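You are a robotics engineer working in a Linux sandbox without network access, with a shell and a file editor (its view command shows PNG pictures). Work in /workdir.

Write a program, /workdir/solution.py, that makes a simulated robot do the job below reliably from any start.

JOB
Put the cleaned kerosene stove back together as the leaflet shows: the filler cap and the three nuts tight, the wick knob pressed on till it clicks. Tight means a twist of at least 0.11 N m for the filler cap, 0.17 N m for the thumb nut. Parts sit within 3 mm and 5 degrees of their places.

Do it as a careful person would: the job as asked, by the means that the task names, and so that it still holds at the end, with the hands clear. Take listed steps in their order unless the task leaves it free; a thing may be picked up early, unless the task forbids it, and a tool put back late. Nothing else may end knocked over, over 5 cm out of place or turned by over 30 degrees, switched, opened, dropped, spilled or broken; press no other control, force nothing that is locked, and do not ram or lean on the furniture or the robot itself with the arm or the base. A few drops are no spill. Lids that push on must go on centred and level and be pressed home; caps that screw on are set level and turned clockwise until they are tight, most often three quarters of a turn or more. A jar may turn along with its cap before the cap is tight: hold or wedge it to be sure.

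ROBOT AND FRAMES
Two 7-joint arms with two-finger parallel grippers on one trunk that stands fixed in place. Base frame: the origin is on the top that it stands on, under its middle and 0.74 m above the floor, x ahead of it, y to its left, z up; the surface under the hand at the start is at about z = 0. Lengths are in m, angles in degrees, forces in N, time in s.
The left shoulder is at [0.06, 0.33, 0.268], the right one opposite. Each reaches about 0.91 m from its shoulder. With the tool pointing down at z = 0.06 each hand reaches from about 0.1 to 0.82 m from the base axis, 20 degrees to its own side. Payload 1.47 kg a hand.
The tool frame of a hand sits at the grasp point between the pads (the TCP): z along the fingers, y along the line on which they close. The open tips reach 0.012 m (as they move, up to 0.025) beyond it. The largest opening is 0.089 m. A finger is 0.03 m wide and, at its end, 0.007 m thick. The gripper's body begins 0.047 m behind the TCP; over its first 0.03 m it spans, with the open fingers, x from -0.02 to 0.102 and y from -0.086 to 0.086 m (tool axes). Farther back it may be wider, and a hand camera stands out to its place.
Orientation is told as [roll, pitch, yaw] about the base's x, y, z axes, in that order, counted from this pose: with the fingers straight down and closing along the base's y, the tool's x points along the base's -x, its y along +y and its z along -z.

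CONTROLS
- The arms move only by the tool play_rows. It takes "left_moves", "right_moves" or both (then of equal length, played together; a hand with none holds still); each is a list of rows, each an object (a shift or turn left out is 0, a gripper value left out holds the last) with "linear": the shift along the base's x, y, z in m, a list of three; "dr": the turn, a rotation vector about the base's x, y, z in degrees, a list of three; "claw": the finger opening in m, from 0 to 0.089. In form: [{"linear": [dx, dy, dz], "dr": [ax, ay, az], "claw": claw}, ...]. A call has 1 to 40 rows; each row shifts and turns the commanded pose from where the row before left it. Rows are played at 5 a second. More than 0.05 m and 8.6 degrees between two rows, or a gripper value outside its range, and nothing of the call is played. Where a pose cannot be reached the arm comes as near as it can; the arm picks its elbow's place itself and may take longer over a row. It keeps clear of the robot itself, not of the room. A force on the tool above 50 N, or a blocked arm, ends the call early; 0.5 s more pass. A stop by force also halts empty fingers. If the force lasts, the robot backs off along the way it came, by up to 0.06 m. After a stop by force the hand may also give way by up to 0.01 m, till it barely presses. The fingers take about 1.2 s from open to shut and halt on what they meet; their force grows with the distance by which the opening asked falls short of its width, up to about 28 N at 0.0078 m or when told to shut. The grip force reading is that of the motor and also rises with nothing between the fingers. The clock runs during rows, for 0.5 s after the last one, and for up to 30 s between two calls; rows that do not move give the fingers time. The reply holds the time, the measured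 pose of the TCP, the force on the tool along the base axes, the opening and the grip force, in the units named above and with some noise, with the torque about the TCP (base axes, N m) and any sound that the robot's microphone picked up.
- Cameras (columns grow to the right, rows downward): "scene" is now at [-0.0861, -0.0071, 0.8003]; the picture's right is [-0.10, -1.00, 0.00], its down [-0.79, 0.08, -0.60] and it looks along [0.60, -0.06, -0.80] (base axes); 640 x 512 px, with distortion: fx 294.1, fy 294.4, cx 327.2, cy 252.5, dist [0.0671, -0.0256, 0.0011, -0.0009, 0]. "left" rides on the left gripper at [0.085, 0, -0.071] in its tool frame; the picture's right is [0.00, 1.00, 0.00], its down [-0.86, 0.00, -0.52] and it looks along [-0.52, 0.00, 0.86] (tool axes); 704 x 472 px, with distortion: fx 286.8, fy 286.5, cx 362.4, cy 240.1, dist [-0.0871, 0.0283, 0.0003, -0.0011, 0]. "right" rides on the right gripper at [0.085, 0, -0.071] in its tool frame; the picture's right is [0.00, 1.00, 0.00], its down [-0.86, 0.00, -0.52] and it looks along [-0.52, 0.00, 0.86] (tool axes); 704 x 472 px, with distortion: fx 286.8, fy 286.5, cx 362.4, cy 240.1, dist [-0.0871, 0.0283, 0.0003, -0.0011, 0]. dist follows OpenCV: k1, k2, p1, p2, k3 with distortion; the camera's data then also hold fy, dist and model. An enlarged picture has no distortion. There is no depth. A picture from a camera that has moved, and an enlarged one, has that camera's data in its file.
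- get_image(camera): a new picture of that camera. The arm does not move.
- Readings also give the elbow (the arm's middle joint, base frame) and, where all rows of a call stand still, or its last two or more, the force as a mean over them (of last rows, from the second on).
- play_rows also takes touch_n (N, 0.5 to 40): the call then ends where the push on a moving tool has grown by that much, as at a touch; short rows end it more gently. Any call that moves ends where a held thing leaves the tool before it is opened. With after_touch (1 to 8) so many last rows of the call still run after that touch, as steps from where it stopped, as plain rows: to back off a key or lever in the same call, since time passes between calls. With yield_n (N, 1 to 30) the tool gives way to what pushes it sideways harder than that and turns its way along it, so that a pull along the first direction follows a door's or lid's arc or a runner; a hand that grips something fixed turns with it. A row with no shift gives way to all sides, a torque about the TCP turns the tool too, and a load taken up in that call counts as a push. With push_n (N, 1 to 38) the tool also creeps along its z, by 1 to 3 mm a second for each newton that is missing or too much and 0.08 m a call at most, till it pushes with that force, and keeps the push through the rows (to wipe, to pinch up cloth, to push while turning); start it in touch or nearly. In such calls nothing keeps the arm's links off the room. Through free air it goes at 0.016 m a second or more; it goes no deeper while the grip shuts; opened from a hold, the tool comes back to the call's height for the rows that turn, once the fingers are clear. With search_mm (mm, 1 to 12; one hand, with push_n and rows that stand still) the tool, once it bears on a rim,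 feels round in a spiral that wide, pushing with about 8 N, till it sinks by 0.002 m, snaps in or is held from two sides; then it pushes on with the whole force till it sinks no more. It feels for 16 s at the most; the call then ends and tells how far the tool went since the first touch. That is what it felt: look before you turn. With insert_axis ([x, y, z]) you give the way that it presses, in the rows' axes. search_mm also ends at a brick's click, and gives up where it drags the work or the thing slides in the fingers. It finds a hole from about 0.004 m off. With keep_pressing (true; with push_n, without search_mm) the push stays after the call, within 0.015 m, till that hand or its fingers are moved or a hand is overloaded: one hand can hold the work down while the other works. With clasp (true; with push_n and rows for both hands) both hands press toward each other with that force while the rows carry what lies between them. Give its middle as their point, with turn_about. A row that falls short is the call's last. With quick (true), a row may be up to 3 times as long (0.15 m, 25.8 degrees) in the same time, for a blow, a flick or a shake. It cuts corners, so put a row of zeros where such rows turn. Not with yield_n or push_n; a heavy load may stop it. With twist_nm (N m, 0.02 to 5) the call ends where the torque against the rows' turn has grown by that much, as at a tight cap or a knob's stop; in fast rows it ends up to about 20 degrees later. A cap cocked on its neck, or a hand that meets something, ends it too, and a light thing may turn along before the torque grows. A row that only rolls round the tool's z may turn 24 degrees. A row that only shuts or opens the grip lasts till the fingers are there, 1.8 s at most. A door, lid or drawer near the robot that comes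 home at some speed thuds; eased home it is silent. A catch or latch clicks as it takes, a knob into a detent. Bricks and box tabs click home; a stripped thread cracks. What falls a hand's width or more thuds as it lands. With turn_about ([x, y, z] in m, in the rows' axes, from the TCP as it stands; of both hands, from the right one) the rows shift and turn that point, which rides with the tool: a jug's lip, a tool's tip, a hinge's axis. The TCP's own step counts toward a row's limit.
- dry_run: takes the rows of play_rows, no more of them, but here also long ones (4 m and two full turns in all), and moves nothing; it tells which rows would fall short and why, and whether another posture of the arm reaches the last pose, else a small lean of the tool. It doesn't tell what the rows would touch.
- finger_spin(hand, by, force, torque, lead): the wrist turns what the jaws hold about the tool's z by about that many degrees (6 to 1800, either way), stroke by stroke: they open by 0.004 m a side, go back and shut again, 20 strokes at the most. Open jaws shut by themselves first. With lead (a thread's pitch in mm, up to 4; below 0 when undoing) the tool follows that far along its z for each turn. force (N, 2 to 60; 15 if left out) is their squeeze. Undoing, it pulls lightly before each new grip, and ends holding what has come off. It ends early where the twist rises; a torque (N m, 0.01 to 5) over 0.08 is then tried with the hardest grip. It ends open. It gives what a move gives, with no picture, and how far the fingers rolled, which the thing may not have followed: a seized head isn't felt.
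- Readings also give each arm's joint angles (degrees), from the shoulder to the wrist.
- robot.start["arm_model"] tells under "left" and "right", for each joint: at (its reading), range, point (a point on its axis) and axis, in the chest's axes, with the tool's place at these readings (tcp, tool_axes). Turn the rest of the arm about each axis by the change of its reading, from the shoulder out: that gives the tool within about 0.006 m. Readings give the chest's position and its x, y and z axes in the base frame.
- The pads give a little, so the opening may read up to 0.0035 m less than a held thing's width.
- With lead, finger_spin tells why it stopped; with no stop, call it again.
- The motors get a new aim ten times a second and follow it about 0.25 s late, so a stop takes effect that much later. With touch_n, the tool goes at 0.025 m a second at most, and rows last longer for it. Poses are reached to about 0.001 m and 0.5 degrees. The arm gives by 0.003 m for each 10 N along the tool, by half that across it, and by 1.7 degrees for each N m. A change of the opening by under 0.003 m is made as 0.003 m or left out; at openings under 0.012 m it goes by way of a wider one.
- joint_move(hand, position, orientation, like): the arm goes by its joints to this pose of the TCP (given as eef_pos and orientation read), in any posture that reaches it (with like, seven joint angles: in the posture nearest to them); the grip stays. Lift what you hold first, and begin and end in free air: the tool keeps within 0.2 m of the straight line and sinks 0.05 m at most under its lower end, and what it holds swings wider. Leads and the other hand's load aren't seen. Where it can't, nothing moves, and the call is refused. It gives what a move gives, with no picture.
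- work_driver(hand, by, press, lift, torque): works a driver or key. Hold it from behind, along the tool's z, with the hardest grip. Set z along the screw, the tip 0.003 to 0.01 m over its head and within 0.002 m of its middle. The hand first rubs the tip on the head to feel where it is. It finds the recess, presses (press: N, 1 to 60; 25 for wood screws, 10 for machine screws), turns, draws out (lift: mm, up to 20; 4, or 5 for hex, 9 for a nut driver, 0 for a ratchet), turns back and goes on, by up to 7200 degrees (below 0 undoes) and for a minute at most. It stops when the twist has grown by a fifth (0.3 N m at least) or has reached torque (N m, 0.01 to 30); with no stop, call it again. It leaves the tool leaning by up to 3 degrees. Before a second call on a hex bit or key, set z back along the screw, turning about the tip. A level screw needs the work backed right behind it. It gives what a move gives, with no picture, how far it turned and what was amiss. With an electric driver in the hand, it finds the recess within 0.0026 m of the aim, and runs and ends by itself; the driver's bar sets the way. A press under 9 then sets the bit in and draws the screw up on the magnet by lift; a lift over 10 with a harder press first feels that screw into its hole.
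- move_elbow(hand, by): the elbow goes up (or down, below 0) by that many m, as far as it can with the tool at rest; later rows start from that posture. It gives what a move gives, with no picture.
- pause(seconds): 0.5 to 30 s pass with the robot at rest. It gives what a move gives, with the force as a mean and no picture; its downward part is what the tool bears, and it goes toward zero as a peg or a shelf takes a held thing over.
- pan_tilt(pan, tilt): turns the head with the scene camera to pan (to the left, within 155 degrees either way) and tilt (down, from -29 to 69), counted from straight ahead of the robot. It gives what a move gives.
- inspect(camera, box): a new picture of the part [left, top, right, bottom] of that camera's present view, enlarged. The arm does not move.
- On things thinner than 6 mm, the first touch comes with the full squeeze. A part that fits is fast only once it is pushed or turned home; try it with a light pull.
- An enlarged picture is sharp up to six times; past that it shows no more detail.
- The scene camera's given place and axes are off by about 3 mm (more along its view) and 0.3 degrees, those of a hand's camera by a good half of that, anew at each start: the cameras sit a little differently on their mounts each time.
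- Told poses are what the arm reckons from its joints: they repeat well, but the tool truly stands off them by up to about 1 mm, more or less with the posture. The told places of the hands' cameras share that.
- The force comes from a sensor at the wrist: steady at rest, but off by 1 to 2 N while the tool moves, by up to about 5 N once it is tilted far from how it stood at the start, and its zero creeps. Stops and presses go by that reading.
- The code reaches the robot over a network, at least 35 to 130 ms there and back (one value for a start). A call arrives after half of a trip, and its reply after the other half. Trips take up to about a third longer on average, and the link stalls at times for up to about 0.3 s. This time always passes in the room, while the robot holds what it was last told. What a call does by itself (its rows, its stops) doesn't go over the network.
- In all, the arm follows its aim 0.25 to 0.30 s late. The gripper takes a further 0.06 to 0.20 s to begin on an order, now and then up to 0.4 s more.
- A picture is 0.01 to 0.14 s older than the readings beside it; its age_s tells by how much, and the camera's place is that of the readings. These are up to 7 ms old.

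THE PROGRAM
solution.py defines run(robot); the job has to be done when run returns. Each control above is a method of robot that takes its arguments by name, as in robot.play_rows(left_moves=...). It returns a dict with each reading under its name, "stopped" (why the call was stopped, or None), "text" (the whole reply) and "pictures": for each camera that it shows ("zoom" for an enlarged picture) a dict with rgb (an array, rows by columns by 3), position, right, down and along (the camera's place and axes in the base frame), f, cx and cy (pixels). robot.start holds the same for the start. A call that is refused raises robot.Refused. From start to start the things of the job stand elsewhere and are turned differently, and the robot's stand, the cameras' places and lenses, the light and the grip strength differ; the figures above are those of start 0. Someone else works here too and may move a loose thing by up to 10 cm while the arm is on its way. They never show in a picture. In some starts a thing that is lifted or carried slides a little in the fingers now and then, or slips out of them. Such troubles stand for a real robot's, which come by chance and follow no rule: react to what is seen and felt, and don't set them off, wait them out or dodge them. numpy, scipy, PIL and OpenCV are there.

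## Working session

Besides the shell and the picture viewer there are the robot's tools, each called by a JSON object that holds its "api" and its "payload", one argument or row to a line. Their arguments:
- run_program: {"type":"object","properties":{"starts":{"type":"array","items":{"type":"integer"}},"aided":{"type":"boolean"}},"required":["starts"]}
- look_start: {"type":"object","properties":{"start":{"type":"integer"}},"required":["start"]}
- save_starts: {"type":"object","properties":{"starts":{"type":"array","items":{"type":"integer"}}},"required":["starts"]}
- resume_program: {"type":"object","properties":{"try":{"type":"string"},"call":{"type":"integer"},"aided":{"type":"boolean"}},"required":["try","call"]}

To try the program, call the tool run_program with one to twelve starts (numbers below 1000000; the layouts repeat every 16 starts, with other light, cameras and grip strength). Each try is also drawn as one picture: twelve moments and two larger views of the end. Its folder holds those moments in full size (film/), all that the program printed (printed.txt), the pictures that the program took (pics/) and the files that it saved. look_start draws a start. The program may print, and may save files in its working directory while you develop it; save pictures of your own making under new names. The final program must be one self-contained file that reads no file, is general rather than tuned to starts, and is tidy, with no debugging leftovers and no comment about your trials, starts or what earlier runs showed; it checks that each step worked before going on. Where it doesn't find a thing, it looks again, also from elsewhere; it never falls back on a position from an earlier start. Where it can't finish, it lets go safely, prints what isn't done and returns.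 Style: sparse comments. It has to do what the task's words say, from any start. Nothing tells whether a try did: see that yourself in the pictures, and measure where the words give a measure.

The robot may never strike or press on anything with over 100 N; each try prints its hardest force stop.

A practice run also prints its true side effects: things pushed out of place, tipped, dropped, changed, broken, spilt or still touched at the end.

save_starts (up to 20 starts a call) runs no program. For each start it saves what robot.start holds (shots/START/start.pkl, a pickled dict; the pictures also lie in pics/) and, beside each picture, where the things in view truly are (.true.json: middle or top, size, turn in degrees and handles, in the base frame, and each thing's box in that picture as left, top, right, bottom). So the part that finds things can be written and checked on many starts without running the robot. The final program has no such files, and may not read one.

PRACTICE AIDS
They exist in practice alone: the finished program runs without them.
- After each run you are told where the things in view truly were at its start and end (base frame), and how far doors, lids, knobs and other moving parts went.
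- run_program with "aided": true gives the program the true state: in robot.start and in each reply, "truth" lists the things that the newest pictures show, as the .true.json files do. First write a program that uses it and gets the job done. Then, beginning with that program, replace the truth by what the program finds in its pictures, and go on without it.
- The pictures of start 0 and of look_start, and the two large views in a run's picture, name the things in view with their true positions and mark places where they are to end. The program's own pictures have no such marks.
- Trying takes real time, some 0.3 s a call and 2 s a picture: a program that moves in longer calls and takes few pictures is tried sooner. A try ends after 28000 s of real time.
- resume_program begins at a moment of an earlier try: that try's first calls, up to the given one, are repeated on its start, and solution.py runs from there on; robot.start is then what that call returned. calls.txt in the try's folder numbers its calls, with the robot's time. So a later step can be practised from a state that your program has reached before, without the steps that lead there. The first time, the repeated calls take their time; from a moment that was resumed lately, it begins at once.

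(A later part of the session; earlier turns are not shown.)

```bash
cd /workdir/dev; cat c_vision.py d_arm.py
```

```text
EDGE = 0.03
FINEST = 4 / MM


def least(*values):
    return np.minimum.reduce(values)


TINTS = {"teal": lambda light, red, blue: (-red - 0.4) * 5,
         "red": lambda light, red, blue: (red - 0.5) * 5,
         "brass": lambda light, red, blue: least(-blue - 0.3, 0.5 * -blue - red - 0.08) * 6,
         "dark": lambda light, red, blue: least((-light - 0.55) * 3, (red + 0.4) * 5, (blue + 0.1) * 6),
         "grey": lambda light, red, blue: least(blue - 0.1, red + 0.4, 0.2 - red) * 8,
         "cream": lambda light, red, blue: least(blue - 0.02, 0.3 - blue, red + 0.3, light / 2 + 0.3) * 10,
         "wood": lambda light, red, blue: least(0.18 - red, red + 0.2, blue + 0.28, 0.2 - blue, light / 2 + 0.4) * 10}


def lookup(image, uv):
    uv = np.asarray(uv, np.float32)
    return cv2.remap(image, uv[..., 0], uv[..., 1], cv2.INTER_LINEAR, borderMode=cv2.BORDER_REPLICATE)


class View:
    """An undistorted picture; mount is its camera's calibration, shared by all its pictures."""

    def __init__(self, picture, mount, hands=(), table=None):
        axes = Rotation.from_matrix(np.c_[picture["right"], picture["down"], picture["along"]])
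        self.told, self.mount, self.hands = pose(axes.as_matrix(), picture["position"]), mount, list(hands)
        self.table = table
        self.show(picture["rgb"], picture["f"], np.array([picture["cx"], picture["cy"]]))

    def show(self, rgb, f, centre):
        self.rgb, self.f, self.centre = rgb, f, centre
        self.log = cv2.GaussianBlur(np.log(rgb.astype(np.float32) + 25), (0, 0), 0.7)

    @property
    def camera(self):
        return self.told @ nudge(self.mount)

    def project(self, points):
        q = carry(inv(self.camera), points)
        return self.centre + self.f * q[..., :2] / np.maximum(q[..., 2:], 0.01)

    def ray(self, uv):
        uv = (np.asarray(uv, float) - self.centre) / self.f
        return unit(np.concatenate([uv, np.ones_like(uv[..., :1])], -1) @ self.camera[:3, :3].T)

    def at_height(self, uv, z):
        eye, ray = self.camera[:3, 3], self.ray(uv)
        return eye + ray * (z - eye[2]) / np.minimum(ray[..., 2:], -1e-3)

    def scale(self, point):
        return self.f / max(carry(inv(self.camera), point)[2], 0.03)

    def inside(self, uv, margin=3):
        return ((uv > margin) & (uv < np.array(self.rgb.shape[1::-1]) - margin)).all(-1)

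    def covered(self, points, others=()):
        hidden = ~self.inside(self.project(points))
        eye = self.camera[:3, 3]
        for shape, T in [*self.hands, *others]:
            hidden |= shape.hides(carry(inv(T), eye), carry(inv(T), points))
        return hidden

    def around(self, point, half, scale):
        """The square round a point, thinned to at most scale pixels a metre; None if out of sight."""
        here, uv = self.scale(point), self.project(point)
        low, high = np.clip(uv + np.c_[[-1.4, 1.4]] * half * here, 0, self.rgb.shape[1::-1]).astype(int)
        k = min(1.0, scale / here)
        if min(high - low) * k < 9:
            return None
        rgb = cv2.resize(self.rgb[low[1]:high[1], low[0]:high[0]], None, fx=k, fy=k, interpolation=cv2.INTER_AREA)
        part = copy.copy(self)
        part.show(rgb, self.f * k, (self.centre - low + 0.5) * k - 0.5)
        return part

    def tint(self, name, points):
        """How well the colour seen at each point fits a tint, from 0 to 1; colours count from that of the table."""
        r, g, b = np.moveaxis(lookup(self.log, self.project(points).reshape(-1, points.shape[-2], 2)) - self.table, -1, 0)
        return np.clip(0.5 + TINTS[name]((r + g + b) / 3, r - g, b - g), 0, 1).reshape(points.shape[:-1])

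    def edge_maps(self):
        """Edge strength from 0 to 1 for eight directions of the normal."""
        gy, gx = np.gradient(self.log, axis=(0, 1))
        across = np.array([np.linalg.norm(gx * np.cos(a) + gy * np.sin(a), axis=2) for a in np.arange(8) * np.pi / 8])
        clean = np.maximum(across - 1.5 * np.roll(across, 4, axis=0), 0)
        clean = np.maximum(clean - 0.5 * ndimage.gaussian_filter(clean, (0, 2, 2)), 0)
        return (clean / (clean + 0.7 * EDGE)).astype(np.float32)


class Outline:
    """The edges of a posed shape that a view should show, and how they move with the pose."""

    def __init__(self, view, shape, T, others=()):
        self.view = view
        rel = inv(view.camera) @ T
        eye = inv(rel)[:3, 3]
        points, along = shape.edges(eye)
        facing = np.flatnonzero(~shape.hides(eye, points))
        self.index = facing[~view.covered(carry(T, points[facing]), others)]
        self.share = len(self.index) / max(len(facing), 1)
        points, along = points[self.index], along[self.index] @ rel[:3, :3].T
        q = carry(rel, points)
        flat = q[:, :2] / q[:, 2:]
        self.uv = view.centre + view.f * flat
        step = along[:, :2] - flat * along[:, 2:]
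        self.length, self.tangent = np.linalg.norm(step, axis=1), unit(step)
        self.normal = self.tangent[:, ::-1] * [-1, 1]
        pull = np.c_[self.normal, -(self.normal * flat).sum(1)] * view.f / q[:, 2:]
        local = pull @ rel[:3, :3]
        self.by_pose = np.c_[local, np.cross(points, local)]
        self.by_mount = -np.c_[pull, np.cross(q, pull)]

    def match(self, reach):
        """Offset in pixels to the likeliest edge near each point, and its weight from 0 to 1."""
        if not len(self.uv):
            return np.zeros(0), np.zeros(0)
        span = int(reach) + 2
        line = self.uv[:, None] + np.arange(-span - 2, span + 3)[:, None] * self.normal[:, None]
        colour = sum(lookup(self.view.log, line + k * self.tangent[:, None]) for k in (-2, 0, 2)) / 3
        slope = np.linalg.norm(colour[:, 2:] - colour[:, :-2], axis=2) / 2
        before, here, after = slope[:, :-2], slope[:, 1:-1], slope[:, 2:]
        offset = np.arange(-span, span + 1) + (before - after) / np.minimum(2 * (before - 2 * here + after), -1e-9)
        weight = ((here > before) & (here >= after)) * here ** 2 / (here ** 2 + EDGE ** 2)
        best = np.arange(len(line)), np.argmax(weight * np.exp(-2 * np.minimum(np.abs(offset) / reach, 9) ** 2), 1)
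        found = np.abs(offset[best]) < reach
        return np.where(found, offset[best], 0), weight[best] * found

    def sweep(self, maps, reach):
        """Edge score for every shift of the outline by up to reach pixels; maps are padded by reach."""
        direction = np.round(np.arctan2(self.normal[:, 1], self.normal[:, 0]) * 8 / np.pi).astype(int) % 8
        u, v = np.round(self.uv).astype(int).T
        windows = np.lib.stride_tricks.sliding_window_view(maps, (2 * reach + 1,) * 2, axis=(1, 2))
        return np.tensordot(self.length.astype(np.float32), windows[direction, v, u], 1) - 0.2 * self.length.sum()


def freedom(side, along, lean, spin):
    """Standard deviations of a pose: mm across and along its axis, degrees of lean and spin."""
    return np.array([side * MM, side * MM, along * MM, *np.radians([lean, lean, spin])]) + 1e-9


FIXED, LOOSE, SLIDING = freedom(0, 0, 0, 0), freedom(10, 10, 15, 0), freedom(10, 0, 0, 5)


def thinned(views, shape, T, pixels, half=1.6):
    parts = (view.around(shape.middle(T), half * shape.size, pixels / shape.size) for view in views)
    return [part for part in parts if part is not None]


def polish(views, shape, T, sigma=LOOSE, others=(), coarsest=28, sway=FIXED):
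    """Fits a pose to the edges, from coarse pictures to fine ones; and the camera's mount, as far as sway allows."""
    drift, prior, finest = np.zeros(12), np.r_[sigma, sway] ** -2, shape.size * FINEST
    for pixels in np.geomspace(coarsest, finest, 1 + int(np.log2(finest / coarsest) + 0.5)):
        scaled = thinned(views, shape, T, pixels)
        for reach in (4, 3, 2) if scaled else ():
            rows, offsets, weights = [], [], []
            for view in scaled:
                outline = Outline(view, shape, T, others)
                offset, weight = outline.match(reach)
                noise = np.hypot(0.4, 0.2 * MM * view.scale(shape.middle(T)))
                rows.append(np.c_[outline.by_pose, outline.by_mount])
                offsets.append(offset)
                weights.append(weight * 40 / max(len(weight), 100) / noise ** 2)
            J, offset, weight, x = np.vstack(rows), np.concatenate(offsets), np.concatenate(weights), np.zeros(12)
            for _ in range(5):
                w = weight / (1 + ((offset - J @ x) / (0.3 * reach)) ** 2)
                x = np.linalg.solve(J.T @ (J * w[:, None]) + np.diag(prior), J.T @ (w * offset) - prior * drift)
            T, drift = T @ nudge(x[:6]), drift + x
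            views[0].mount += x[6:]
    return T


def support(views, shape, T, others=()):
    """The share of the expected edges that the views show, and the length of edge that this explains."""
    shown = expected = 0.0
    for view in thinned(views, shape, T, shape.size * FINEST):
        outline = Outline(view, shape, T, others)
        offset, weight = outline.match(2.5)
        shown += (outline.length * weight * np.exp(-(offset / 1.5) ** 2)).sum()
        expected += outline.length.sum()
    return shown / max(expected, shape.size), shown - 0.3 * expected


def sphere(step, limit=180):
    """Directions about step degrees apart, up to limit degrees from the vertical."""
    return [turn(Z, around) @ turn(Y, lean)
            for lean in np.arange(0, limit + 1, step)
            for around in np.linspace(0, 360, max(1, round(360 * np.sin(np.radians(lean)) / step)), endpoint=False)]


def crossing(rays, near, weight=0.02):
    """The point nearest to some (eye, direction) rays, drawn a little toward near."""
    forms = [np.eye(3) - np.outer(d, d) for _, d in rays]
    return np.linalg.solve(sum(forms) + weight * np.eye(3), sum(F @ e for F, (e, _) in zip(forms, rays)) + weight * near)


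def search(views, shape, guesses, doubt, sigma=LOOSE, others=(), keep=6):
    """Best pose among the guesses, each of which may be off sideways by doubt; with its support."""
    coarse = thinned(views, shape, guesses[0], 26, 1.3 + doubt / shape.size)
    if not coarse:
        return guesses[0], 0.0
    reaches = [max(2, int(doubt * view.scale(shape.middle(guesses[0])))) for view in coarse]
    maps = [np.pad(view.edge_maps(), ((0, 0), (r, r), (r, r))) for view, r in zip(coarse, reaches)]
    ranked = []
    for T in guesses:
        total, rays, middle = 0.0, [], shape.middle(T)
        for view, edge_map, reach in zip(coarse, maps, reaches):
            score = Outline(view, shape, T, others).sweep(edge_map, reach)
            v, u = np.unravel_index(np.argmax(score), score.shape)
            total += score[v, u]
            rays.append((view.camera[:3, 3], view.ray(view.project(middle) + [u - reach, v - reach])))
        ranked.append((total, shape.posed(crossing(rays, middle), T[:3, :3])))
    ranked.sort(key=lambda item: -item[0])
    fits = [polish(views, shape, T, sigma, others) for _, T in ranked[:keep]]
    (share, _), T = max(((support(views, shape, T, others), T) for T in fits), key=lambda item: item[0][1])
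    return T, share


OPEN = 0.089


class Retry(Exception):
    """A step went wrong in a way that a fresh look may mend."""


def upright(yaw, at=(0, 0, 0)):
    return pose(turn(Z, yaw) @ DOWN, at)


def lean_and_yaw(T):
    lean = swing(-Z, T[:3, 2])
    return Rotation.from_matrix(lean).as_rotvec(), bearing(lean.T @ T[:3, :3] @ DOWN @ X)


def difference(a, b):
    return b[:3, 3] - a[:3, 3], Rotation.from_matrix(b[:3, :3] @ a[:3, :3].T).as_rotvec(degrees=True)


def between(a, b, share):
    move, spin = difference(a, b)
    return pose(turn(spin, share) @ a[:3, :3], a[:3, 3] + share * move)


class Arm:
    """One arm with its camera. aim is the commanded pose, which the tool follows to some 0.4 mm."""

    def __init__(self, robot, name):
        self.robot, self.name, self.side = robot, name, 1 if name == "left" else -1
        self.shoulder = np.add(robot.start["chest position"], robot.start["arm_model"][name]["point"][0])
        self.read(robot.start)
        self.aim, self.mount, self.moving = self.pose, np.zeros(6), False
        self.grip = self.other = self.table = None
        self.lens = robot.start["pictures"][name]
        self.eye = inv(self.pose) @ View(self.lens, self.mount).told

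    def read(self, reply):
        if self.name + "_eef_pos" in reply:
            at, turned, force, torque, self.opening, self.joints = (
                reply[f"{self.name}_{key}"]
                for key in ("eef_pos", "orientation", "wrist_force", "torque", "gripper_width", "joint angles"))
            self.pose = pose(Rotation.from_euler("xyz", turned, degrees=True).as_matrix() @ DOWN, at)
            self.force, self.torque = np.array(force), np.array(torque)
        self.heard = " ".join(re.findall(r"heard: (.*)", reply["text"]))
        return reply

    def look(self, point=None, half=None):
        """An enlarged picture round a point, or the whole view."""
        self.settle()
        size = np.array(self.lens["rgb"].shape[1::-1])
        low, high = np.zeros(2), size
        if point is not None:
            q = carry(inv(self.pose @ self.eye), point)
            K = np.array([[self.lens["f"], 0, self.lens["cx"]], [0, self.lens["f"], self.lens["cy"]], [0, 0, 1]])
            uv = cv2.projectPoints(q[None], np.zeros(3), np.zeros(3), K, np.asarray(self.lens["dist"], float))[0].ravel()
            span = size / 2 * np.clip(2 * half * self.lens["f"] / max(q[2], 0.03) / size[1], 1 / 6, 1)
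            low = np.clip(uv - span, 0, size - 2 * span)
            high = low + 2 * span
        reply = self.read(self.robot.inspect(camera=self.name, box=[int(v) for v in (*low, *high)]))
        view = View(reply["pictures"]["zoom"], self.mount, table=self.table)
        self.pose = view.told @ inv(self.eye)
        view.hands = self.hand()[:2] + self.other.hand()
        return view

    def hand(self):
        return [(shape, self.pose) for shape in gripper(round(self.opening / MM))]

    def stretch(self, T):
        """Distance from the shoulder to the wrist that a tool pose takes; the arm spans 0.649 m."""
        axis = T[:3, 2]
        v = T[:3, 3] - 0.247 * axis - self.shoulder
        return np.hypot(v @ axis, np.linalg.norm(v - (v @ axis) * axis) - 0.076)

    def outward(self, point):
        return bearing(point - self.shoulder)

    def winding(self, T):
        """The tool's yaw counted from the arm's direction; the wrist has its stop near 0 and 360."""
        return (lean_and_yaw(T)[1] - self.outward(T[:3, 3])) % 360

    def effort(self, T, rise=0.0):
        """A cost for a tool pose that has to be left upward; infinite where the arm cannot do so."""
        stretch, off, lean = max(self.stretch(T), self.stretch(raised(T, rise))), abs(self.winding(T) - 180), angle(T[:3, 2], -Z)
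        if stretch > 0.638 or off > 135 or lean > 52 or gap(T[:3, 3], self.shoulder) < 0.2:
            return np.inf
        return max(stretch - 0.6, 0) / 0.04 + (off / 135) ** 4 + (lean / 30) ** 2

    def within_reach(self, T):
        while self.stretch(T) > 0.62 and gap(T[:3, 3], self.shoulder) > 0.3:
            T = pose(at=-0.005 * heading(self.outward(T[:3, 3]))) @ T
        return T

    def path(self, goal, step=0.045, swivel=8.0, start=None):
        """Poses along a straight line to goal that turn the wrist the way round that it can."""
        start = self.aim if start is None else start
        (lean0, yaw0), (lean1, yaw1) = lean_and_yaw(start), lean_and_yaw(goal)
        spin = (yaw1 - yaw0 + 180) % 360 - 180
        if abs(spin) > 20:
            wound = self.winding(start)
            if np.allclose(start[:3, :3], self.aim[:3, :3]):
                wound += 360 * round((180 + self.side * self.joints[6] - wound) / 360)
            spin += 360 * round((self.winding(goal) - wound - spin) / 360)
        move = goal[:3, 3] - start[:3, 3]
        if np.linalg.norm(move) < 1.5 * MM and np.linalg.norm(lean1) < 0.01 and np.linalg.norm(lean0) < 0.01:
            swivel *= 2
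        sweep = np.hypot(spin, np.degrees(np.linalg.norm(lean1 - lean0))) + abs(spin) * np.linalg.norm(lean1) ** 2 / 4
        count = int(np.ceil(max(np.linalg.norm(move) / step, sweep / swivel, 1)))
        return [pose(Rotation.from_rotvec(lean0 + s * (lean1 - lean0)).as_matrix() @ turn(Z, yaw0 + s * spin) @ DOWN,
                     start[:3, 3] + s * move) for s in np.arange(1, count + 1) / count]

    def play(self, poses, claw=None, **options):
        """Runs through the poses; returns whether something stopped the tool early."""
        for first in range(0, len(poses), 40):
            part = [self.aim, *poses[first:first + 40]]
            rows = [dict(zip(("linear", "dr"), (v.tolist() for v in difference(a, b)))) for a, b in zip(part, part[1:])]
            if claw is not None:
                rows[0]["claw"] = float(np.clip(claw, 0, OPEN))
            stopped = self.read(self.robot.play_rows(**{self.name + "_moves": rows}, **options))["stopped"]
            self.follow(part, stopped)
            if self.grip is not None and self.opening < self.grip - 0.003:
                self.grip = None
                raise Retry("it slipped out of the fingers")
            if stopped:
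                return True
        return False

    def follow(self, poses, stopped):
        """Keeps aim up to date after a call."""
        def error(T):
            move, spin = difference(T, self.pose)
            return np.linalg.norm(move) + MM * np.linalg.norm(spin)

        self.aim, self.moving = poses[-1], bool(stopped) or len(poses) < 3 or poses[-3] is not poses[-1]
        if stopped:
            self.aim = min((between(a, b, s) for a, b in zip(poses, poses[1:]) for s in np.linspace(0, 1, 11)), key=error)
        if error(self.aim) > 3 * MM + 0.8 * MM * np.linalg.norm(self.force):
            self.aim = self.pose

    def settle(self):
        """Waits till the tool is at rest; returns the force on it."""
        if self.moving:
            self.play([self.aim] * 2)
        return self.force

    def go(self, *goals, claw=None):
        """A move through free air."""
        for goals in (goals, goals[-1:]):
            poses = []
            for goal in goals:
                poses += poses[-1:] + self.path(goal, start=poses[-1] if poses else None)
            if self.play(poses + poses[-1:] * 2, claw):
                raise Retry("the hand was stopped on its way")
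            move, spin = difference(self.pose, goals[-1])
            if np.linalg.norm(move) < 3 * MM and np.linalg.norm(spin) < 2:
                return
        raise Retry("the hand fell short of its goal")

    def steer(self, goal, point=np.zeros(3)):
        """A small, exact move: the measured place of a point of the tool decides."""
        poses = self.path(goal, 0.01, 3)
        self.play(poses + poses[-1:] * 2)
        for _ in range(2):
            error = carry(goal, point) - carry(self.pose, point)
            if np.linalg.norm(error[:2]) > 0.6 * MM:
                self.step(0.7 * error)

    def step(self, move):
        self.play([pose(at=move) @ self.aim] * 3)

    def feel(self, height, force=5.0, step=0.005):
        """A slow move up or down that ends at a touch; returns whether it did."""
        return self.play(self.path(raised(self.aim, height), step), touch_n=force)

    def jaws(self, opening):
        self.grip = None
        self.play([self.aim], claw=opening)
```

```bash
cd /workdir/dev; cat e_plan.py f_scene.py g_job.py
```

```text
class Part:
    """A loose part. Jaws close across hold (mm, in the part's frame) and reach depth beyond it; entry is the
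    height at which it meets what guides it, seat the one at which it ends."""

    def __init__(self, name, shape, hold, depth, width, places, entry, seat, twist=0.0):
        self.name, self.shape, self.places, self.twist = name, shape, places, twist
        self.hold, self.depth, self.width, self.entry, self.seat = (np.array(v) * MM for v in (hold, depth, width, entry, seat))
        self.spins = np.arange(0, 360, 120 if shape is PLATE else 10)
        self.opening, self.release = self.width + 10 * MM, self.width + (4 if shape is CHIMNEY else 9) * MM
        self.at, self.place = None, None

    def grasps(self):
        """Tool poses in the part's frame, with their costs."""
        for lean, less, flip in itertools.product(range(-60, 61, 10), (0, 2, 4), (0, 180)[:1 + self.hold[:2].any()]):
            back = self.depth - less * MM - finger_tip(self.width)
            yield abs(lean) / 15 + less / 3, pose(turn(Z, flip) @ turn(Y, lean) @ DOWN, self.hold) @ shift(z=back)

    def lowest(self, T):
        return carry(T, self.shape.points)[:, 2].min()


def make_parts():
    centre = [np.zeros(2)]
    return [Part("wick knob", KNOB, (0, 0, 10), 6, 26, [SPINDLE], 76, 64),
            Part("filler cap", CAP, (0, 0, 9), 5, 30, [NECK], 73, 60, twist=0.18),
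            Part("wick ring", RING, (0, 0, 33), 12, 52, centre, 100, 60),
            Part("wick guide", GUIDE, (0, 0, 27), 11, 60, centre, 105, 60),
            Part("inner flame tube", INNER, (0, 0, 68.5), 12, 46, centre, 108, 100),
            Part("outer flame tube", OUTER, (0, 0, 54), 14, 60, centre, 105, 98),
            Part("chimney", CHIMNEY, (0, 50.2, 94), 12, 5.5, centre, 67, 60),
            *(Part("spacer post", POST, (0, 0, 90), 16, 16, RODS, 187, 60) for _ in RODS),
            Part("top plate", PLATE, (52, 0, 29), 18, 4, centre, 187, 172),
            *(Part("thumb nut", NUT, (0, 0, 9), 3.5, 25, RODS, 187, 176, twist=0.25) for _ in RODS)]


class Terrain:
    """The heights of known things on a 1 mm grid, widened by several margins."""
    CORNER, CELLS = np.array([0.0, -0.8]), np.array([900, 1600])

    def __init__(self, things):
        heights = np.zeros(self.CELLS, np.float32)
        for shape, T in things:
            points = carry(T, shape.skin())
            np.maximum.at(heights, self.cells(points), points[:, 2])
        self.maps = {}
        for margin in range(2, 17, 2):
            heights = self.maps[margin] = cv2.dilate(heights, cv2.getStructuringElement(cv2.MORPH_ELLIPSE, (5, 5)))

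    def cells(self, points):
        return tuple(np.moveaxis(np.clip(((points[..., :2] - self.CORNER) / MM + 0.5).astype(int), 0, self.CELLS - 1), -1, 0))

    def headroom(self, poses, points, margins):
        """How far the points stay above everything, for each margin and pose."""
        poses = np.asarray(poses)
        points = points @ poses[:, :3, :3].transpose(0, 2, 1) + poses[:, None, :3, 3]
        cells = self.cells(points)
        return np.array([(points[..., 2] - self.maps[margin][cells]).min(1) for margin in margins])

    def crowding(self, poses, opening):
        """A cost for bringing the hand straight down to each of the poses; infinite where it would touch."""
        fingers, *rest = (shape.skin(6 * MM) for shape in gripper(round(opening / MM)))
        tight = np.vstack([self.headroom(poses, fingers, (2, 4)) < 1 * MM,
                           self.headroom(poses, np.vstack(rest), (4, 8, 16)) < np.c_[[3, 6, 12]] * MM])
        return np.where(tight, np.c_[[np.inf, 1.0, np.inf, 2.0, 0.7]], 0).sum(0)

    def costs(self, arm, part, T, grasp, opening, rise):
        """The cost of the grasp at each spin about the axis of the part at T, from up to rise above."""
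        poses = np.array([T @ spun(a) @ grasp for a in part.spins])
        cost = np.array([arm.effort(P, rise) for P in poses])
        able = np.isfinite(cost)
        if able.any():
            cost[able] += self.crowding(poses[able], opening)
        return cost


def strokes(cost):
    """For each spin, how many steps a clockwise turn can go on from there."""
    able = np.isfinite(cost)
    return np.array([np.argmin(np.r_[np.roll(able, -1 - i)[::-1], False]) - 1 for i in range(len(able))])


ABOVE = TANK.height + 0.018
SAFE = 0.33


class Scene:
    """Knows where everything is, and moves the hands about between it."""

    def __init__(self, robot):
        self.arms = left, right = Arm(robot, "left"), Arm(robot, "right")
        left.other, right.other = right, left
        self.parts, self.tank, self.leaflet = make_parts(), None, None

    def where(self, part):
        return part.at if part.place is None else self.tank @ part.place

    def things(self, but=None):
        known = [(TANK, self.tank), *((part.shape, self.where(part)) for part in self.parts if part is not but)]
        return [(shape, T) for shape, T in known if T is not None]

    def near(self, point, but=None):
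        """What may hide something at the point."""
        return [(shape, T) for shape, T in self.things(but) if gap(T[:3, 3], point) < shape.radius + 0.2]

    def terrain(self):
        return Terrain([*self.things(), (LEAFLET, self.leaflet)])

    def travel(self, arm, goal, claw=None, load=None):
        """Up, across and down to goal, no higher than it takes to stay well clear."""
        terrain = self.terrain()
        points = [shape.skin(10 * MM) for shape in gripper(round(max(arm.opening, claw or 0) / MM))]
        points = np.vstack(points + ([carry(load[1], load[0].skin(6 * MM))] if load else []))
        for height in np.arange(min(arm.aim[2, 3], goal[2, 3]), 0.45, 0.015):
            a, b = (T if T[2, 3] >= height else arm.within_reach(raised(T, height - T[2, 3])) for T in (arm.aim, goal))
            if terrain.headroom([a, *arm.path(b, 0.015, 6, a)], points, [16]).min() > 0.014:
                break
        if a is not arm.aim:
            arm.go(a)
        arm.go(*([b] if b is goal else [b, goal]), claw=claw)

    def stand_by(self, arm):
        """Takes an idle hand aside, to where its camera sees the stove."""
        at = np.array([0.42, 0.48 * arm.side, SAFE])
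        goal = pose(turn(Z, bearing(self.tank[:3, 3] - at)) @ turn(Y, -35) @ DOWN, at)
        if gap(arm.aim[:3, 3], at) > 0.01:
            self.travel(arm, goal, claw=OPEN)

    def calibrate(self, arm, guess):
        """Finds the tank, and how the arm's camera sits, from three sides."""
        views, centre = [], guess[:3, 3]
        for winding in (90, 180, 270)[::1 if arm.winding(arm.aim) < 180 else -1]:
            arm.go(arm.within_reach(upright(arm.outward(centre) + winding, centre + 0.25 * Z)), claw=OPEN)
            views.append(arm.look(centre + 0.09 * Z, 0.13))
        self.tank = polish(views, TANK, guess, SLIDING, levels=(40, 70, 120), sway=freedom(4, 4, 0.4, 0.4))
        print('calib', arm.name, arm.mount * 1e3, support(views, TANK, self.tank)[0], self.tank[:3, 3], bearing(self.tank[:3, 0]))

    def confirm(self, part, arm):
        """Checks from close by that the part still lies where it was seen, and refines its pose."""
        middle = part.shape.middle(part.at)
        views, others = [arm.look(middle, 1.4 * part.shape.size + 0.005)], self.near(middle, part)
        lean = 0 if tilt(part.at) < 0.01 else 5
        T = polish(views, part.shape, part.at, freedom(3, 0.05, lean, 5 * (part.shape is PLATE)), others)
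        if support(views, part.shape, T, others)[0] < 0.3:
            raise Retry("it is no longer there")
        part.at = T

    def sight(self, part, arm, grasp, target):
        """Measures the tank and the held part from two sides; returns the tool's pose in the part's frame."""
        wide = arm.look(self.tank[:3, 3] + 0.1 * Z, 0.14)
        held = arm.pose @ inv(grasp)
        points = np.vstack([carry(held, part.shape.points), target])
        centre = (points.min(0) + points.max(0)) / 2
        half = np.linalg.norm(points - centre, axis=1).max()
        own, side = arm.look(part.shape.middle(held), 1.2 * part.shape.size + 0.015), arm.other.look(centre, half + 0.04)
        stove = self.near(target)
        others = [*stove[1:], (part.shape, held)]
        self.tank = polish([wide, own], TANK, self.tank, freedom(2, 0, 0, 1), others, levels=(100, 200))
        side.mount = side.mount.copy()
        polish([side], TANK, self.tank, FIXED, others, levels=(100, 200), sway=freedom(3, 0, 0, 0))
        fits = [polish([own, side], part.shape, held, freedom(4, 4, lean, 4 * (part.shape is PLATE)), stove) for lean in (0, 8)]
        level, leaning = (support([own, side], part.shape, T, stove)[0] for T in fits)
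        return inv(fits[bool(leaning > level + 0.04)]) @ arm.pose

    def examine(self, part, arm):
        """Whether the part sits in its place, as seen from two sides."""
        seat = self.where(part)
        middle = part.shape.middle(seat)
        views, others = [a.look(middle, 1.2 * part.shape.size + 0.02) for a in (arm, arm.other)], self.near(middle, part)
        T = polish(views, part.shape, seat, freedom(3, 6, 5, 0), others)
        print('   examine', (inv(seat) @ T)[:3, 3] * 1e3, round(tilt(T), 1), support(views, part.shape, T, others)[0])


class Job(Scene):
    """Moves the parts."""

    def plan(self, part, goals):
        """The cheapest arm and grasp that take the part from where it lies to one of the goals."""
        terrain, best = self.terrain(), (np.inf,)
        rise = part.shape.size + 0.06
        for (cost, grasp), arm in itertools.product(sorted(part.grasps(), key=lambda g: g[0]), self.arms):
            if cost >= best[0]:
                break
            picks = terrain.costs(arm, part, part.at, grasp, part.opening, rise)
            cost += picks.min() + 10 * max(-arm.side * part.at[1, 3], 0)
            if cost < best[0]:
                cost += min(self.placing(terrain, arm, part, goal, grasp)[0] for goal in goals)
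            if cost < best[0]:
                best = cost, arm, spun(part.spins[picks.argmin()]) @ grasp
        return best[1:]

    def placing(self, terrain, arm, part, goal, grasp):
        """Cost and pose of the part for the best spin at which to set it down at goal."""
        cost = terrain.costs(arm, part, goal, grasp, part.release, ABOVE - goal[2, 3])
        if part.twist and gap(goal[:3, 3], self.tank[:3, 3]) < TANK.radius:
            steps = strokes(cost)
            cost = np.where(steps >= 5, cost + 30 / np.maximum(steps, 1), np.inf)
        return cost.min(), goal @ spun(part.spins[cost.argmin()])

    def pick(self, part, arm, grasp):
        """Takes the part; returns the tool's pose in the part's frame."""
        top = carry(part.at, part.shape.points)[:, 2].max()
        rise = top + 0.03 - carry(part.at @ grasp, Z * finger_tip(part.opening))[2]
        self.travel(arm, raised(part.at @ grasp, rise), claw=part.opening)
        self.confirm(part, arm)
        tool = part.at @ grasp
        arm.steer(raised(tool, rise - 0.02))
        if arm.feel(0.02 - rise, 4, 0.004):
            short = arm.pose[2, 3] - tool[2, 3]
            arm.step(1 * MM * Z)
            if short > 0.5 * part.depth + 2 * MM:
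                raise Retry("the fingers met something beside it")
        arm.jaws(0)
        if not -5 * MM < arm.opening - part.width < 2 * MM:
            raise Retry("the fingers did not close on it")
        grasp, arm.grip, part.at = inv(part.at) @ arm.pose, arm.opening, None
        grasp = grasp @ shift(y=carry(inv(grasp), part.hold)[1])
        if arm.feel(0.04, 20):
            raise Retry("it caught on something")
        return grasp

    def hover(self, part, arm, grasp, place, height):
        """Brings the held part over its place in the tank's frame, by sight; returns the grasp as seen."""
        for _ in range(4):
            grasp = self.sight(part, arm, grasp, carry(self.tank @ place, Z * (part.entry - part.seat)))
            tool = raised(self.tank @ place, height - part.seat) @ grasp
            move, spin = difference(arm.pose, tool)
            arm.play(arm.path(tool, 0.01, 3))
            if np.linalg.norm(move[:2]) < 2.5 * MM and np.linalg.norm(spin) < 2:
                break
        return grasp

    def enter(self, part, arm, tool, foot):
        """Dabs the held part on what guides it until it goes on."""
        entry = raised(tool, part.entry - part.seat)
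        for radius, around in [(0, 0), *((1.3, a) for a in range(0, 360, 60)), *((2.5, a) for a in range(0, 360, 40))]:
            arm.steer(pose(at=(radius * heading(around) + 2.5 * Z) * MM) @ entry, foot)
            arm.feel(-8 * MM, 3, 0.0015)
            print('   entered', (entry[2, 3] - arm.pose[2, 3]) * 1e3)
            if arm.pose[2, 3] < entry[2, 3] - 2.5 * MM or part.twist:
                return
            arm.step(4 * MM * Z)
        raise Retry("it would not go on")

    def lower(self, part, arm, tool, rest):
        """Slides the held part down to its seat, easing off side loads; returns how far short it stayed."""
        stuck = 0
        while stuck < 3:
            load, height = arm.settle() - rest, arm.pose[2, 3] - tool[2, 3]
            print('   load', load, 'height', height * 1e3)
            if np.linalg.norm(load[:2]) > 1.2:
                arm.step(np.clip(load * [1, 1, 0] * 0.25, -1, 1) * MM)
            touched = arm.feel(-min(height + 3 * MM, 0.035), 3 + stuck, 0.004 if height > 0.03 else 0.002)
            if touched and arm.pose[2, 3] - tool[2, 3] < 1.5 * MM or height < -3 * MM:
                break
            stuck = stuck + 1 if height - (arm.pose[2, 3] - tool[2, 3]) < 1 * MM else 0
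        return arm.pose[2, 3] - tool[2, 3]

    def fit(self, part):
        places = [shift(*(xy * MM), part.seat) for xy in part.places]
        places = [P for P in places if not any(o.shape is part.shape and o.place is not None and gap(o.place[:3, 3], P[:3, 3]) < 0.01 for o in self.parts)]
        arm, grasp = self.plan(part, [self.tank @ P for P in places])
        self.stand_by(arm.other)
        grasp = self.pick(part, arm, grasp)
        terrain = self.terrain()
        _, seat = min((self.placing(terrain, arm, part, self.tank @ P, grasp) for P in places), key=lambda item: item[0])
        place = inv(self.tank) @ seat
        self.travel(arm, raised(seat, ABOVE - part.seat) @ grasp, load=(part.shape, inv(grasp)))
        grasp = self.hover(part, arm, grasp, place, ABOVE)
        if part.entry + 0.04 < ABOVE:
            arm.feel(part.entry + 0.015 - ABOVE)
            grasp = self.hover(part, arm, grasp, place, part.entry + 0.015)
        rest, tool = arm.settle(), self.tank @ place @ grasp
        self.enter(part, arm, tool, inv(grasp)[:3, 3])
        if part.twist:
            arm.feel(-0.012, 3, 0.0015)
            self.screw(part, arm, place, grasp)
        else:
            print('   short', self.lower(part, arm, tool, rest) * 1e3)
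        self.unload(arm, rest)
        arm.jaws(part.release)
        if part.shape is KNOB:
            self.press(part, arm, tool, grasp)
        arm.feel(0.03, 10)
        arm.go(raised(arm.aim, max(ABOVE - part.seat - part.hold[2] + part.depth - 0.03, 0.02)))
        part.place = place
        self.examine(part, arm)

    def unload(self, arm, rest):
        for _ in range(4):
            load = arm.settle() - rest
            if np.linalg.norm(load) < 2.5:
                break
            arm.step(np.clip(load * [0.25, 0.25, 0.4], -4, 4) * MM)

    def press(self, part, arm, tool, grasp):
        arm.go(raised(arm.aim, 0.03))
        arm.jaws(0)
        top = carry(tool @ inv(grasp), Z * part.shape.height)
        T = tool.copy()
        T[:3, 3] = top - T[:3, 2] * finger_tip(0)
        arm.steer(raised(T, 0.012))
        rest = arm.settle()
        arm.feel(-0.016, 3, 0.002)
        for k in range(25):
            load = arm.settle() - rest
            arm.step(np.r_[np.clip(load[:2] * 0.3, -1.5, 1.5), -2] * MM)
            if 'click' in arm.said or load[2] > 40:
                break
        self.unload(arm, rest)

    def screw(self, part, arm, place, grasp):
        terrain, seat = self.terrain(), self.tank @ place
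        for stroke in range(18):
            T = arm.aim @ inv(grasp)
            steps = strokes(terrain.costs(arm, part, T, grasp, part.release, 0))[0]
            print('   stroke', steps, (inv(seat) @ arm.pose @ inv(grasp))[:3, 3] * 1e3)
            done = 0
            while done < steps * 10:
                span = min(steps * 10 - done, 40 if stroke < 2 else 300)
                T = arm.aim @ inv(grasp)
                T = raised(T, arm.pose[2, 3] - arm.aim[2, 3] - 2 * MM)
                if arm.play([T @ spun(-a) @ grasp for a in np.arange(5, span + 1, 5)], twist_nm=part.twist):
                    arm.settle()
                    return
                done += span
            arm.step(2 * MM * Z)
            arm.jaws(part.release)
            T = arm.aim @ inv(grasp)
            arm.go(T @ spun(steps * 10) @ grasp)
            arm.jaws(0)
```

```bash
cd /workdir/dev; for f in zdev.py zaid.py zsteps.py replay.py pp.sh mont.py truth.py offline.py t2.py lib.py zcollect.py; do echo "#### $f"; cat $f; done; ls ../ ../runs ../shots | head -80
```

```text
#### zdev.py


import pickle, traceback
np.set_printoptions(precision=3, suppress=True, linewidth=200)
LOG = dict(n=0, views=[])


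def spy(robot):
    class R:
        start, Refused = robot.start, robot.Refused
        def __getattr__(self, name):
            def call(**k):
                r = getattr(robot, name)(**k)
                LOG['n'] += 1
                LOG['last'] = r
                if name != 'inspect':
                    for h in ('left', 'right'):
                        if h + '_moves' in k or k.get('hand') == h or name == 'pause' and LOG.get('h') == h:
                            LOG['h'] = h
                            opts = {a: b for a, b in k.items() if not a.endswith('_moves')}
                            extra = [l for l in r['text'].split('\n') if not re.match(r'(left|right|time_s|chest|head|truth)', l) and l.strip()]
                            print(f"  #{LOG['n']} {h[0]} n{len(k.get(h + '_moves', []))}", opts or '', (np.array(r[h + '_eef_pos']) * 1e3).round(1).tolist(), r[h + '_orientation'], 'F', r[h + '_wrist_force'], 'T', r[h + '_torque'],
                                  'w', r[h + '_gripper_width'], r[h + '_finger_force'], (r['stopped'] or '')[:75], ' | '.join(extra)[:300])
                return r
            return call
    return R()


_look = Arm.look
def look(self, *a):
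    v = _look(self, *a)
    LOG['views'].append(dict(n=LOG['n'], arm=self.name, told=v.told, mount=v.mount.copy(), table=self.table, poses=[(x.pose, x.opening) for x in (self, self.other)]))
    v.n = LOG['n']
    return v
Arm.look = look

NAMES = {id(v): k for k, v in list(globals().items()) if isinstance(v, Shape)}
_polish = polish
def noisy(views, shape, T, sigma=LOOSE, others=(), coarsest=28, sway=FIXED):
    m = views[0].mount.copy()
    R = _polish(views, shape, T, sigma, others, coarsest, sway)
    print('    fit', NAMES[id(shape)], [getattr(v, 'n', 0) for v in views], 'd', (R[:3, 3] - T[:3, 3]) * 1e3, 'r', difference(T, R)[1], 'sway', (views[0].mount - m)[:3] * 1e3,
          'sup', [round(float(support([v], shape, R, others)[0]), 2) for v in views])
    LOG.setdefault('fits', []).append((NAMES[id(shape)], [(v.n, v.mount.copy()) for v in views], T, R, [(NAMES[id(s)], P) for s, P in others]))
    return R


def dump():
    pickle.dump({k: LOG.get(k) for k in ('views', 'fits')}, open('log.pkl', 'wb'))
#### zaid.py


def survey_aided(job, robot):
    truth = {}
    def note(r):
        for t in r.get('truth') or []:
            truth[(t['name'], tuple(np.round(t['centre'], 2)))] = t
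    note(robot.start)
    for arm in job.arms:
        arm.go(upright(180 - 90 * arm.side, (0.5, 0.45 * arm.side, SAFE)))
    t = [t for t in truth.values() if 'tank' in t['name']][0]
    job.tank = pose(turn(Z, t['yaw'] - 90), (*t['centre'][:2], 0))
    L = [t for t in truth.values() if 'leaflet' in t['name']]
    job.leaflet = pose(turn(Z, L[0]['yaw'] - 90), (*L[0]['centre'][:2], 0)) @ shift(x=0.097) if L else shift(0.34, 0, 0)
    for arm in job.arms:
        s = arm.side
        job.calibrate(arm, job.tank)
        views = []
        for y, yaw in ((0.215, 180 - 90 * s), (0.435, 180 + 90 * s)):
            arm.go(upright(yaw, (0.53, y * s, SAFE)))
            views.append(arm.look(np.array([0.53, 0.32 * s, 0.02]), 0.24))
            note(LOG['last'])
        used = []
        for part in job.parts:
            for t in truth.values():
                if part.name.split()[-2:] == t['name'].split()[-len(part.name.split()[-2:]):] and t['centre'][1] * s > 0 and part.at is None and not any(t is u for u in used):
                    used.append(t)
                    c = np.array(t['centre'])
                    zoom = arm.look(c, 1.5 * part.shape.size)
                    if part.shape is PLATE:
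                        rots = [turn(Z, a) for a in range(0, 120, 6)]
                    else:
                        rots = [turn(Z, a) @ turn(Y, t['tilt']) for a in range(0, 360, 15 if t['tilt'] > 2 else 360)]
                    T, share = search([views[0], zoom], part.shape, [part.shape.posed(c, r) for r in rots], 0.004, freedom(10, 10, 15, 10 * (part.shape is PLATE)), keep=3)
                    if part.shape is not PLATE:
                        T = part.shape.posed(part.shape.middle(T), turn(Z, bearing(T[:3, 2])) @ turn(Y, tilt(T) * (tilt(T) > 3)))
                    elif tilt(T) < 1.5:
                        T = pose(swing(T[:3, 2], Z) @ T[:3, :3], T[:3, 3])
                    part.at = T
                    print(part.name, (part.shape.middle(T) - c) * 1e3, round(tilt(T), 1), t['tilt'], round(share, 2))
        job.stand_by(arm)


def run(robot):
    global polish
    robot = spy(robot)
    job = Job(robot)
    try:
        survey_aided(job, robot)
        polish = noisy
        for k in STEPS:
            print('==', k, job.parts[k].name)
            job.fit(job.parts[k])
    except Exception:
        print(traceback.format_exc())
    dump()
#### zsteps.py

STEPS = range(12)
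#### replay.py
exec(open('/workdir/dev/lib.py').read().replace("__file__","'/workdir/dev/lib.py'"))
import json
class Run:
    def __init__(s,name):
        s.dir=sorted(glob.glob('/workdir/runs/%s*'%name))[-1]
        d=pickle.load(open(s.dir+'/log.pkl','rb')); s.fits=d['fits'] or []; s.log=d
        files=sorted(glob.glob(s.dir+'/pics/*_zoom.png'),key=lambda f:int(f.split('/')[-1].split('_')[0]))
        s.meta={m['n']:(m,f) for m,f in zip(d['views'],files)}
    def view(s,n,mount=None):
        m,f=s.meta[n]; j=json.load(open(f[:-3]+'json')); j['rgb']=cv2.imread(f)[...,::-1].copy()
        hands=[[(sh,P) for sh in gripper(round(o/MM))] for P,o in m['poses']]
        v=View(j,m['mount'].copy() if mount is None else mount.copy(),hands[0][:2]+hands[1]); v.n=n; v.table=m.get('table'); v.arm=m['arm']; v.tool,v.opening=m['poses'][0]
        return v
    def fit(s,name,n):
        for k,vs,T0,T,oth in s.fits[::-1]:
            if k==name and n in [a for a,_ in vs]:
                return [s.view(a,m) for a,m in vs],globals()[k],T0,T,[(globals()[a],P) for a,P in oth]
    def show(s,ns,cols=2,W=704,crop=None):
        ims=[]
        for n in ns:
            im=None
            for k,vs,T0,T,oth in s.fits:
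                for a,m in vs:
                    if a==n:
                        v=s.view(a,m)
                        if im is not None: v.rgb=im
                        im=overlay(v,[(globals()[k],T)],[(globals()[a],P) for a,P in oth])
            ims.append(im if im is not None else s.view(n).rgb)
        sheet(ims,cols,W,labels=ns)
if __name__=='__main__':
    Run(sys.argv[1]).show([int(a) for a in sys.argv[4:]],int(sys.argv[2]),int(sys.argv[3]))
#### pp.sh
#!/bin/bash
# pp.sh RUN from to : compact print of a run's log between two '==' markers
f=$(ls -d /workdir/runs/$1* | tail -1)/printed.txt
awk -v a="== $2 " -v b="== $3 " 'index($0,a)==1{p=1} index($0,b)==1{p=0} p' $f | sed -e "s/stopped in row \([0-9]*\) ([a-z]* hand): the force on the tool changed.*/TOUCH\1/" -e "s/n0 {'seconds': 0.5}/pause/" -e "s/'touch_n': /t/" -e 's/np.float64//g' -e 's/, / /g' -e 's/  */ /g' -e 's/ sway \[[-0. ]*\]//' -e 's/ T \[[^]]* \([^ ]*\)\]/ Tz\1/' | cut -c1-230
#### mont.py
import sys,glob
from PIL import Image, ImageDraw
def mont(fs,cols,W,out='/workdir/pics/a.png',rot=False):
    ims=[Image.open(f).convert('RGB') for f in fs]
    H=int(W*474/704)
    rows=(len(ims)+cols-1)//cols
    m=Image.new('RGB',(W*cols,H*rows))
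    for k,(f,im) in enumerate(zip(fs,ims)):
        if rot: im=im.rotate(180)
        im.thumbnail((W,H),Image.LANCZOS)
        ImageDraw.Draw(im).text((3,3),f.split('/')[-1][:-4],fill=(255,255,0))
        m.paste(im,((k%cols)*W,(k//cols)*H))
    m.save(out)
if __name__=='__main__':
    run=sorted(glob.glob('/workdir/runs/%s*'%sys.argv[1]))[-1]
    cols,W=int(sys.argv[2]),int(sys.argv[3])
    fs=[]
    for a in sys.argv[4:]:
        if '-' in a:
            lo,hi=map(int,a.split('-')); fs+=[f for f in sorted(glob.glob(run+'/pics/*.png')) if lo<=int(f.split('/')[-1].split('_')[0])<=hi]
        else: fs+=sorted(glob.glob(run+'/pics/%03d_*.png'%int(a)))
    mont(fs,cols,W)
#### truth.py
import json,glob
def truth(s):
    out=[]
    for c in ('scene','left','right'):
        for t in json.load(open(f'/workdir/shots/{s}/pics/000_{c}.true.json'))['things']:
            if not any(o['name']==t['name'] and o['centre']==t['centre'] for o in out): out.append(t)
    return out
#### offline.py
exec(open('/workdir/dev/lib.py').read().replace("__file__","'/workdir/dev/lib.py'"))
from truth import truth
class Fake:
    def __init__(s,n): s.start=pickle.load(open(f'/workdir/shots/{n}/start.pkl','rb'))
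def setup(n,seed=0):
    rng=np.random.default_rng(seed)
    job=Job(Fake(n)); tr=truth(n)
    t=[t for t in tr if 'tank' in t['name']][0]
    job.tank=pose(turn(Z,t['yaw']-90),(*t['centre'][:2],0))
    L=[t for t in tr if 'leaflet' in t['name']]
    job.leaflet=pose(turn(Z,L[0]['yaw']-90),(*L[0]['centre'][:2],0))@shift(x=0.097) if L else shift(0.34,0,0)
    used=[]
    for p in job.parts:
        for t in tr:
            if p.name in t['name'] and p.at is None and not any(t is u for u in used):
                used.append(t)
                p.at=p.shape.posed(np.array(t['centre']),turn(Z,rng.uniform(0,360))@turn(Y,t['tilt']))
    return job
if __name__=='__main__':
  for n in range(16):
    job=setup(n); out=[]; t0=time.time()
    for p in job.parts:
        places=[shift(*(xy*MM),p.seat) for xy in p.places]
        places=[P for P in places if not any(o.shape is p.shape and o.place is not None and gap(o.place[:3,3],P[:3,3])<0.01 for o in job.parts)]
        if p.at is None: out.append('?'); p.place=places[0]; continue
        r=job.plan(p,[job.tank@P for P in places])
        if not r: out.append(f'{p.name[-5:]}:NONE(t{tilt(p.at):.0f})'); p.place=places[0]; p.at=None; continue
        arm,g=r; tl=angle((p.at@g)[:3,2],-Z); p.at=None
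        ter=job.terrain()
        c,seat=min((job.placing(ter,arm,p,job.tank@P,g) for P in places),key=lambda i:i[0])
        p.place=inv(job.tank)@seat
        out.append(f'{p.name[-4:]}:{arm.name[0]}{tl:.0f}/{angle(g[:3,2],-Z):.0f}')
    print(n,' '.join(out),f'{time.time()-t0:.0f}s')
#### t2.py
exec(open('/workdir/dev/replay.py').read().split("if __name__")[0])
import json
ims=[]
cols=dict(teal=(0,160,160),red=(255,0,0),brass=(255,200,0),grey=(150,150,150),dark=(60,0,120),cream=(255,255,255))
for s,c in [(0,'left'),(1,'right'),(2,'left'),(3,'right'),(5,'left'),(6,'right'),(7,'left'),(9,'right'),(11,'left'),(13,'right'),(17,'left'),(35,'right')]:
    d=pickle.load(open(f'/workdir/shots/{s}/start.pkl','rb'))['pictures'][c]
    v=View(d,np.zeros(6))
    g=np.stack(np.meshgrid(np.arange(0.3,0.7,0.004),np.arange(-0.5,0.5,0.004),[0],indexing='ij'),-1)[:,:,0]
    uv=v.project(g); col=lookup(v.log,uv)[v.inside(uv)]
    r,gg,b=col.T; ok=(r-gg>0.03)&(r-gg<0.3)&(gg-b>0.1)
    top=col[ok][col[ok].mean(1)>np.percentile(col[ok].mean(1),40)]
    tab=np.median(top,0); print(s,c,np.exp(tab).round()-25,(tab[0]-tab[1]).round(2),(tab[2]-tab[1]).round(2))
    r,gg,b=np.moveaxis(v.log-tab,-1,0)
    im=np.zeros_like(v.rgb); im[TINTS['wood']((r+gg+b)/3,r-gg,b-gg)>0]=(0,70,0)
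    for k in ('cream','grey','dark','teal','red','brass'):
        im[TINTS[k]((r+gg+b)/3,r-gg,b-gg)>0]=cols[k]
    ims+=[v.rgb[:300,50:654],im[:300,50:654]]
m=np.vstack([np.hstack(ims[i:i+4]) for i in range(0,len(ims),4)])
cv2.imwrite('/workdir/pics/a.png',cv2.resize(m,None,fx=.75,fy=.75,interpolation=cv2.INTER_AREA)[...,::-1])
#### lib.py
import glob,pickle,sys,os,time
_d=os.path.dirname(__file__)
for _f in sorted(glob.glob(_d+'/[a-y]_*.py')): exec(compile(open(_f).read(),_f,'exec'))
np.set_printoptions(precision=4,suppress=True,linewidth=200)
def overlay(view,items,others=(),scale=1.0):
    im=view.rgb.copy()
    for k,(shape,T) in enumerate(items):
        o=Outline(view,shape,T,others)
        col=[(255,0,255),(0,255,0),(255,255,0),(0,255,255)][k%4]
        for p,t in zip(o.uv,o.tangent):
            cv2.line(im,tuple(((p-2*t)*16).astype(int)),tuple(((p+2*t)*16).astype(int)),col,1,cv2.LINE_AA,4)
    return im
def sheet(ims,cols,W,out='/workdir/pics/a.png',labels=None):
    H=int(W*474/704); rows=(len(ims)+cols-1)//cols
    m=np.zeros((H*rows,W*cols,3),np.uint8)
    for k,im in enumerate(ims):
        s=min(W/im.shape[1],H/im.shape[0])
        im=cv2.resize(im,None,fx=s,fy=s,interpolation=cv2.INTER_AREA)[:H,:W].copy()
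        if labels: cv2.putText(im,str(labels[k]),(3,14),cv2.FONT_HERSHEY_SIMPLEX,0.45,(255,255,0),1,cv2.LINE_AA)
        m[(k//cols)*H:(k//cols)*H+im.shape[0],(k%cols)*W:(k%cols)*W+im.shape[1]]=im
    cv2.imwrite(out,m[...,::-1])
def dimfit(views,make,par,free,T,dofs,mounts=(),reaches=(12,8,5,3,2,2),slop=0.5):
    """joint fit of dimensions, pose, camera mounts and a shift per arm posture (sigma slop mm)"""
    par=dict(par); T=T.copy()
    key=lambda v:tuple(np.round(v.tool[:3,3]/0.01))+tuple(np.round(v.tool[:3,0],1))
    groups=sorted({key(v) for v in views})
    for v in views:
        if not hasattr(v,'slop'): v.slop=np.zeros(3)
    for reach in reaches:
        sh=make(par); A=[];b=[];w=[]; shs=[]
        for k in free:
            for e in (0.01,-0.01):
                s=make({**par,k:par[k]+e})
                if len(s.edges(np.ones(3))[0])==len(sh.edges(np.ones(3))[0]): break
            shs.append((s,e))
        for v in views:
            o=Outline(v,sh,T); off,wt=o.match(reach)
            if not len(off): continue
            eye=carry(inv(T),v.camera[:3,3])
            cols=[((v.project(carry(T,s.edges(eye)[0][o.index]))-o.uv)*o.normal).sum(1)/e for s,e in shs]
            J=np.c_[np.array(cols).T.reshape(len(off),-1),o.by_pose[:,dofs]*1e-3]
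            for m in mounts: J=np.c_[J,o.by_mount*1e-3*(v.mount is m)]
            for g in groups: J=np.c_[J,o.by_mount[:,:3]*1e-3*(key(v)==g)]
            A.append(J);b.append(off);w.append(wt)
        A=np.vstack(A);b=np.concatenate(b);w=np.concatenate(w)
        x=np.zeros(A.shape[1]); n=3*len(groups)
        pw=np.full(len(x),0.3); pw[-n:]=30/slop**2
        x0=np.zeros(len(x)); x0[-n:]=-np.concatenate([next(v.slop for v in views if key(v)==g) for g in groups])
        for it in range(8):
            r=b-A@x; ww=w/(1+(r/(reach/4))**2)
            H=A.T@(A*ww[:,None])+np.diag(pw)
            x=np.linalg.solve(H,A.T@(ww*b)+pw*x0)
        for i,k in enumerate(free): par[k]+=x[i]
        d=np.zeros(6); d[dofs]=x[len(free):len(free)+len(dofs)]*1e-3; T=T@nudge(d)
        for i,m in enumerate(mounts): m+=x[len(free)+len(dofs)+6*i:][:6]*1e-3
        for v in views:
            dd=x[-n:].reshape(-1,3)[groups.index(key(v))]; v.slop=v.slop+dd; v.told=v.told@shift(*(dd*1e-3))
    print('med res',np.median(np.abs(r[w>0.5])).round(2),'support',w.mean().round(2),{k:round(float(par[k]),2) for k in free})
    print('at',T[:3,3],'axis',T[:3,2],'yaw',bearing(T[:3,0]).round(2),[m*1e3 for m in mounts])
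    print('slop',[next(v.slop for v in views if key(v)==g).round(1).tolist() for g in groups])
    return par,T
#### zcollect.py


def run(robot):
    import pickle
    data = []
    arms = [Arm(robot, n) for n in ("left", "right")]
    truth = list(robot.start["truth"])
    def keep(arm, v, tag):
        data.append((tag, arm.name, v.rgb, v.f, v.centre, v.told, v.tool, arm.opening))
    inspect = robot.inspect
    tank = np.array([t for t in truth if "tank" in t["name"]][0]["centre"])
    for arm in arms:
        arm.go(upright(180 - 90 * arm.side, (0.5, 0.45 * arm.side, 0.33)))
    for arm in arms:
        s = arm.side
        arm.go(upright(180 - 90 * s, (0.53, 0.215 * s, 0.33)))
        keep(arm, arm.look(), "s1")
        for psi in (90, 180, 270)[::s]:
            arm.go(arm.within_reach(upright(arm.outward(tank) + psi, (tank[0], tank[1], 0.24))))
            keep(arm, arm.look(tank * [1, 1, 0.9], 0.13), "tank")
        arm.go(upright(180 + 90 * s, (0.53, 0.435 * s, 0.33)))
        keep(arm, arm.look(), "s2")
        print(arm.joints)
    pickle.dump((data, truth), open("data.pkl", "wb"))
../:
__pycache__
dev
pics
runs
shots
solution.py
start0

../runs:
002_start0
003_start0
005_start0
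006_start0
007_start0
008_start0
009_start0
009_start12
010_start4
011_start4
012_start4

../shots:
0
1
10
11
12
13
14
15
16
17
18
19
2
28
3
35
4
5
6
7
8
9
```

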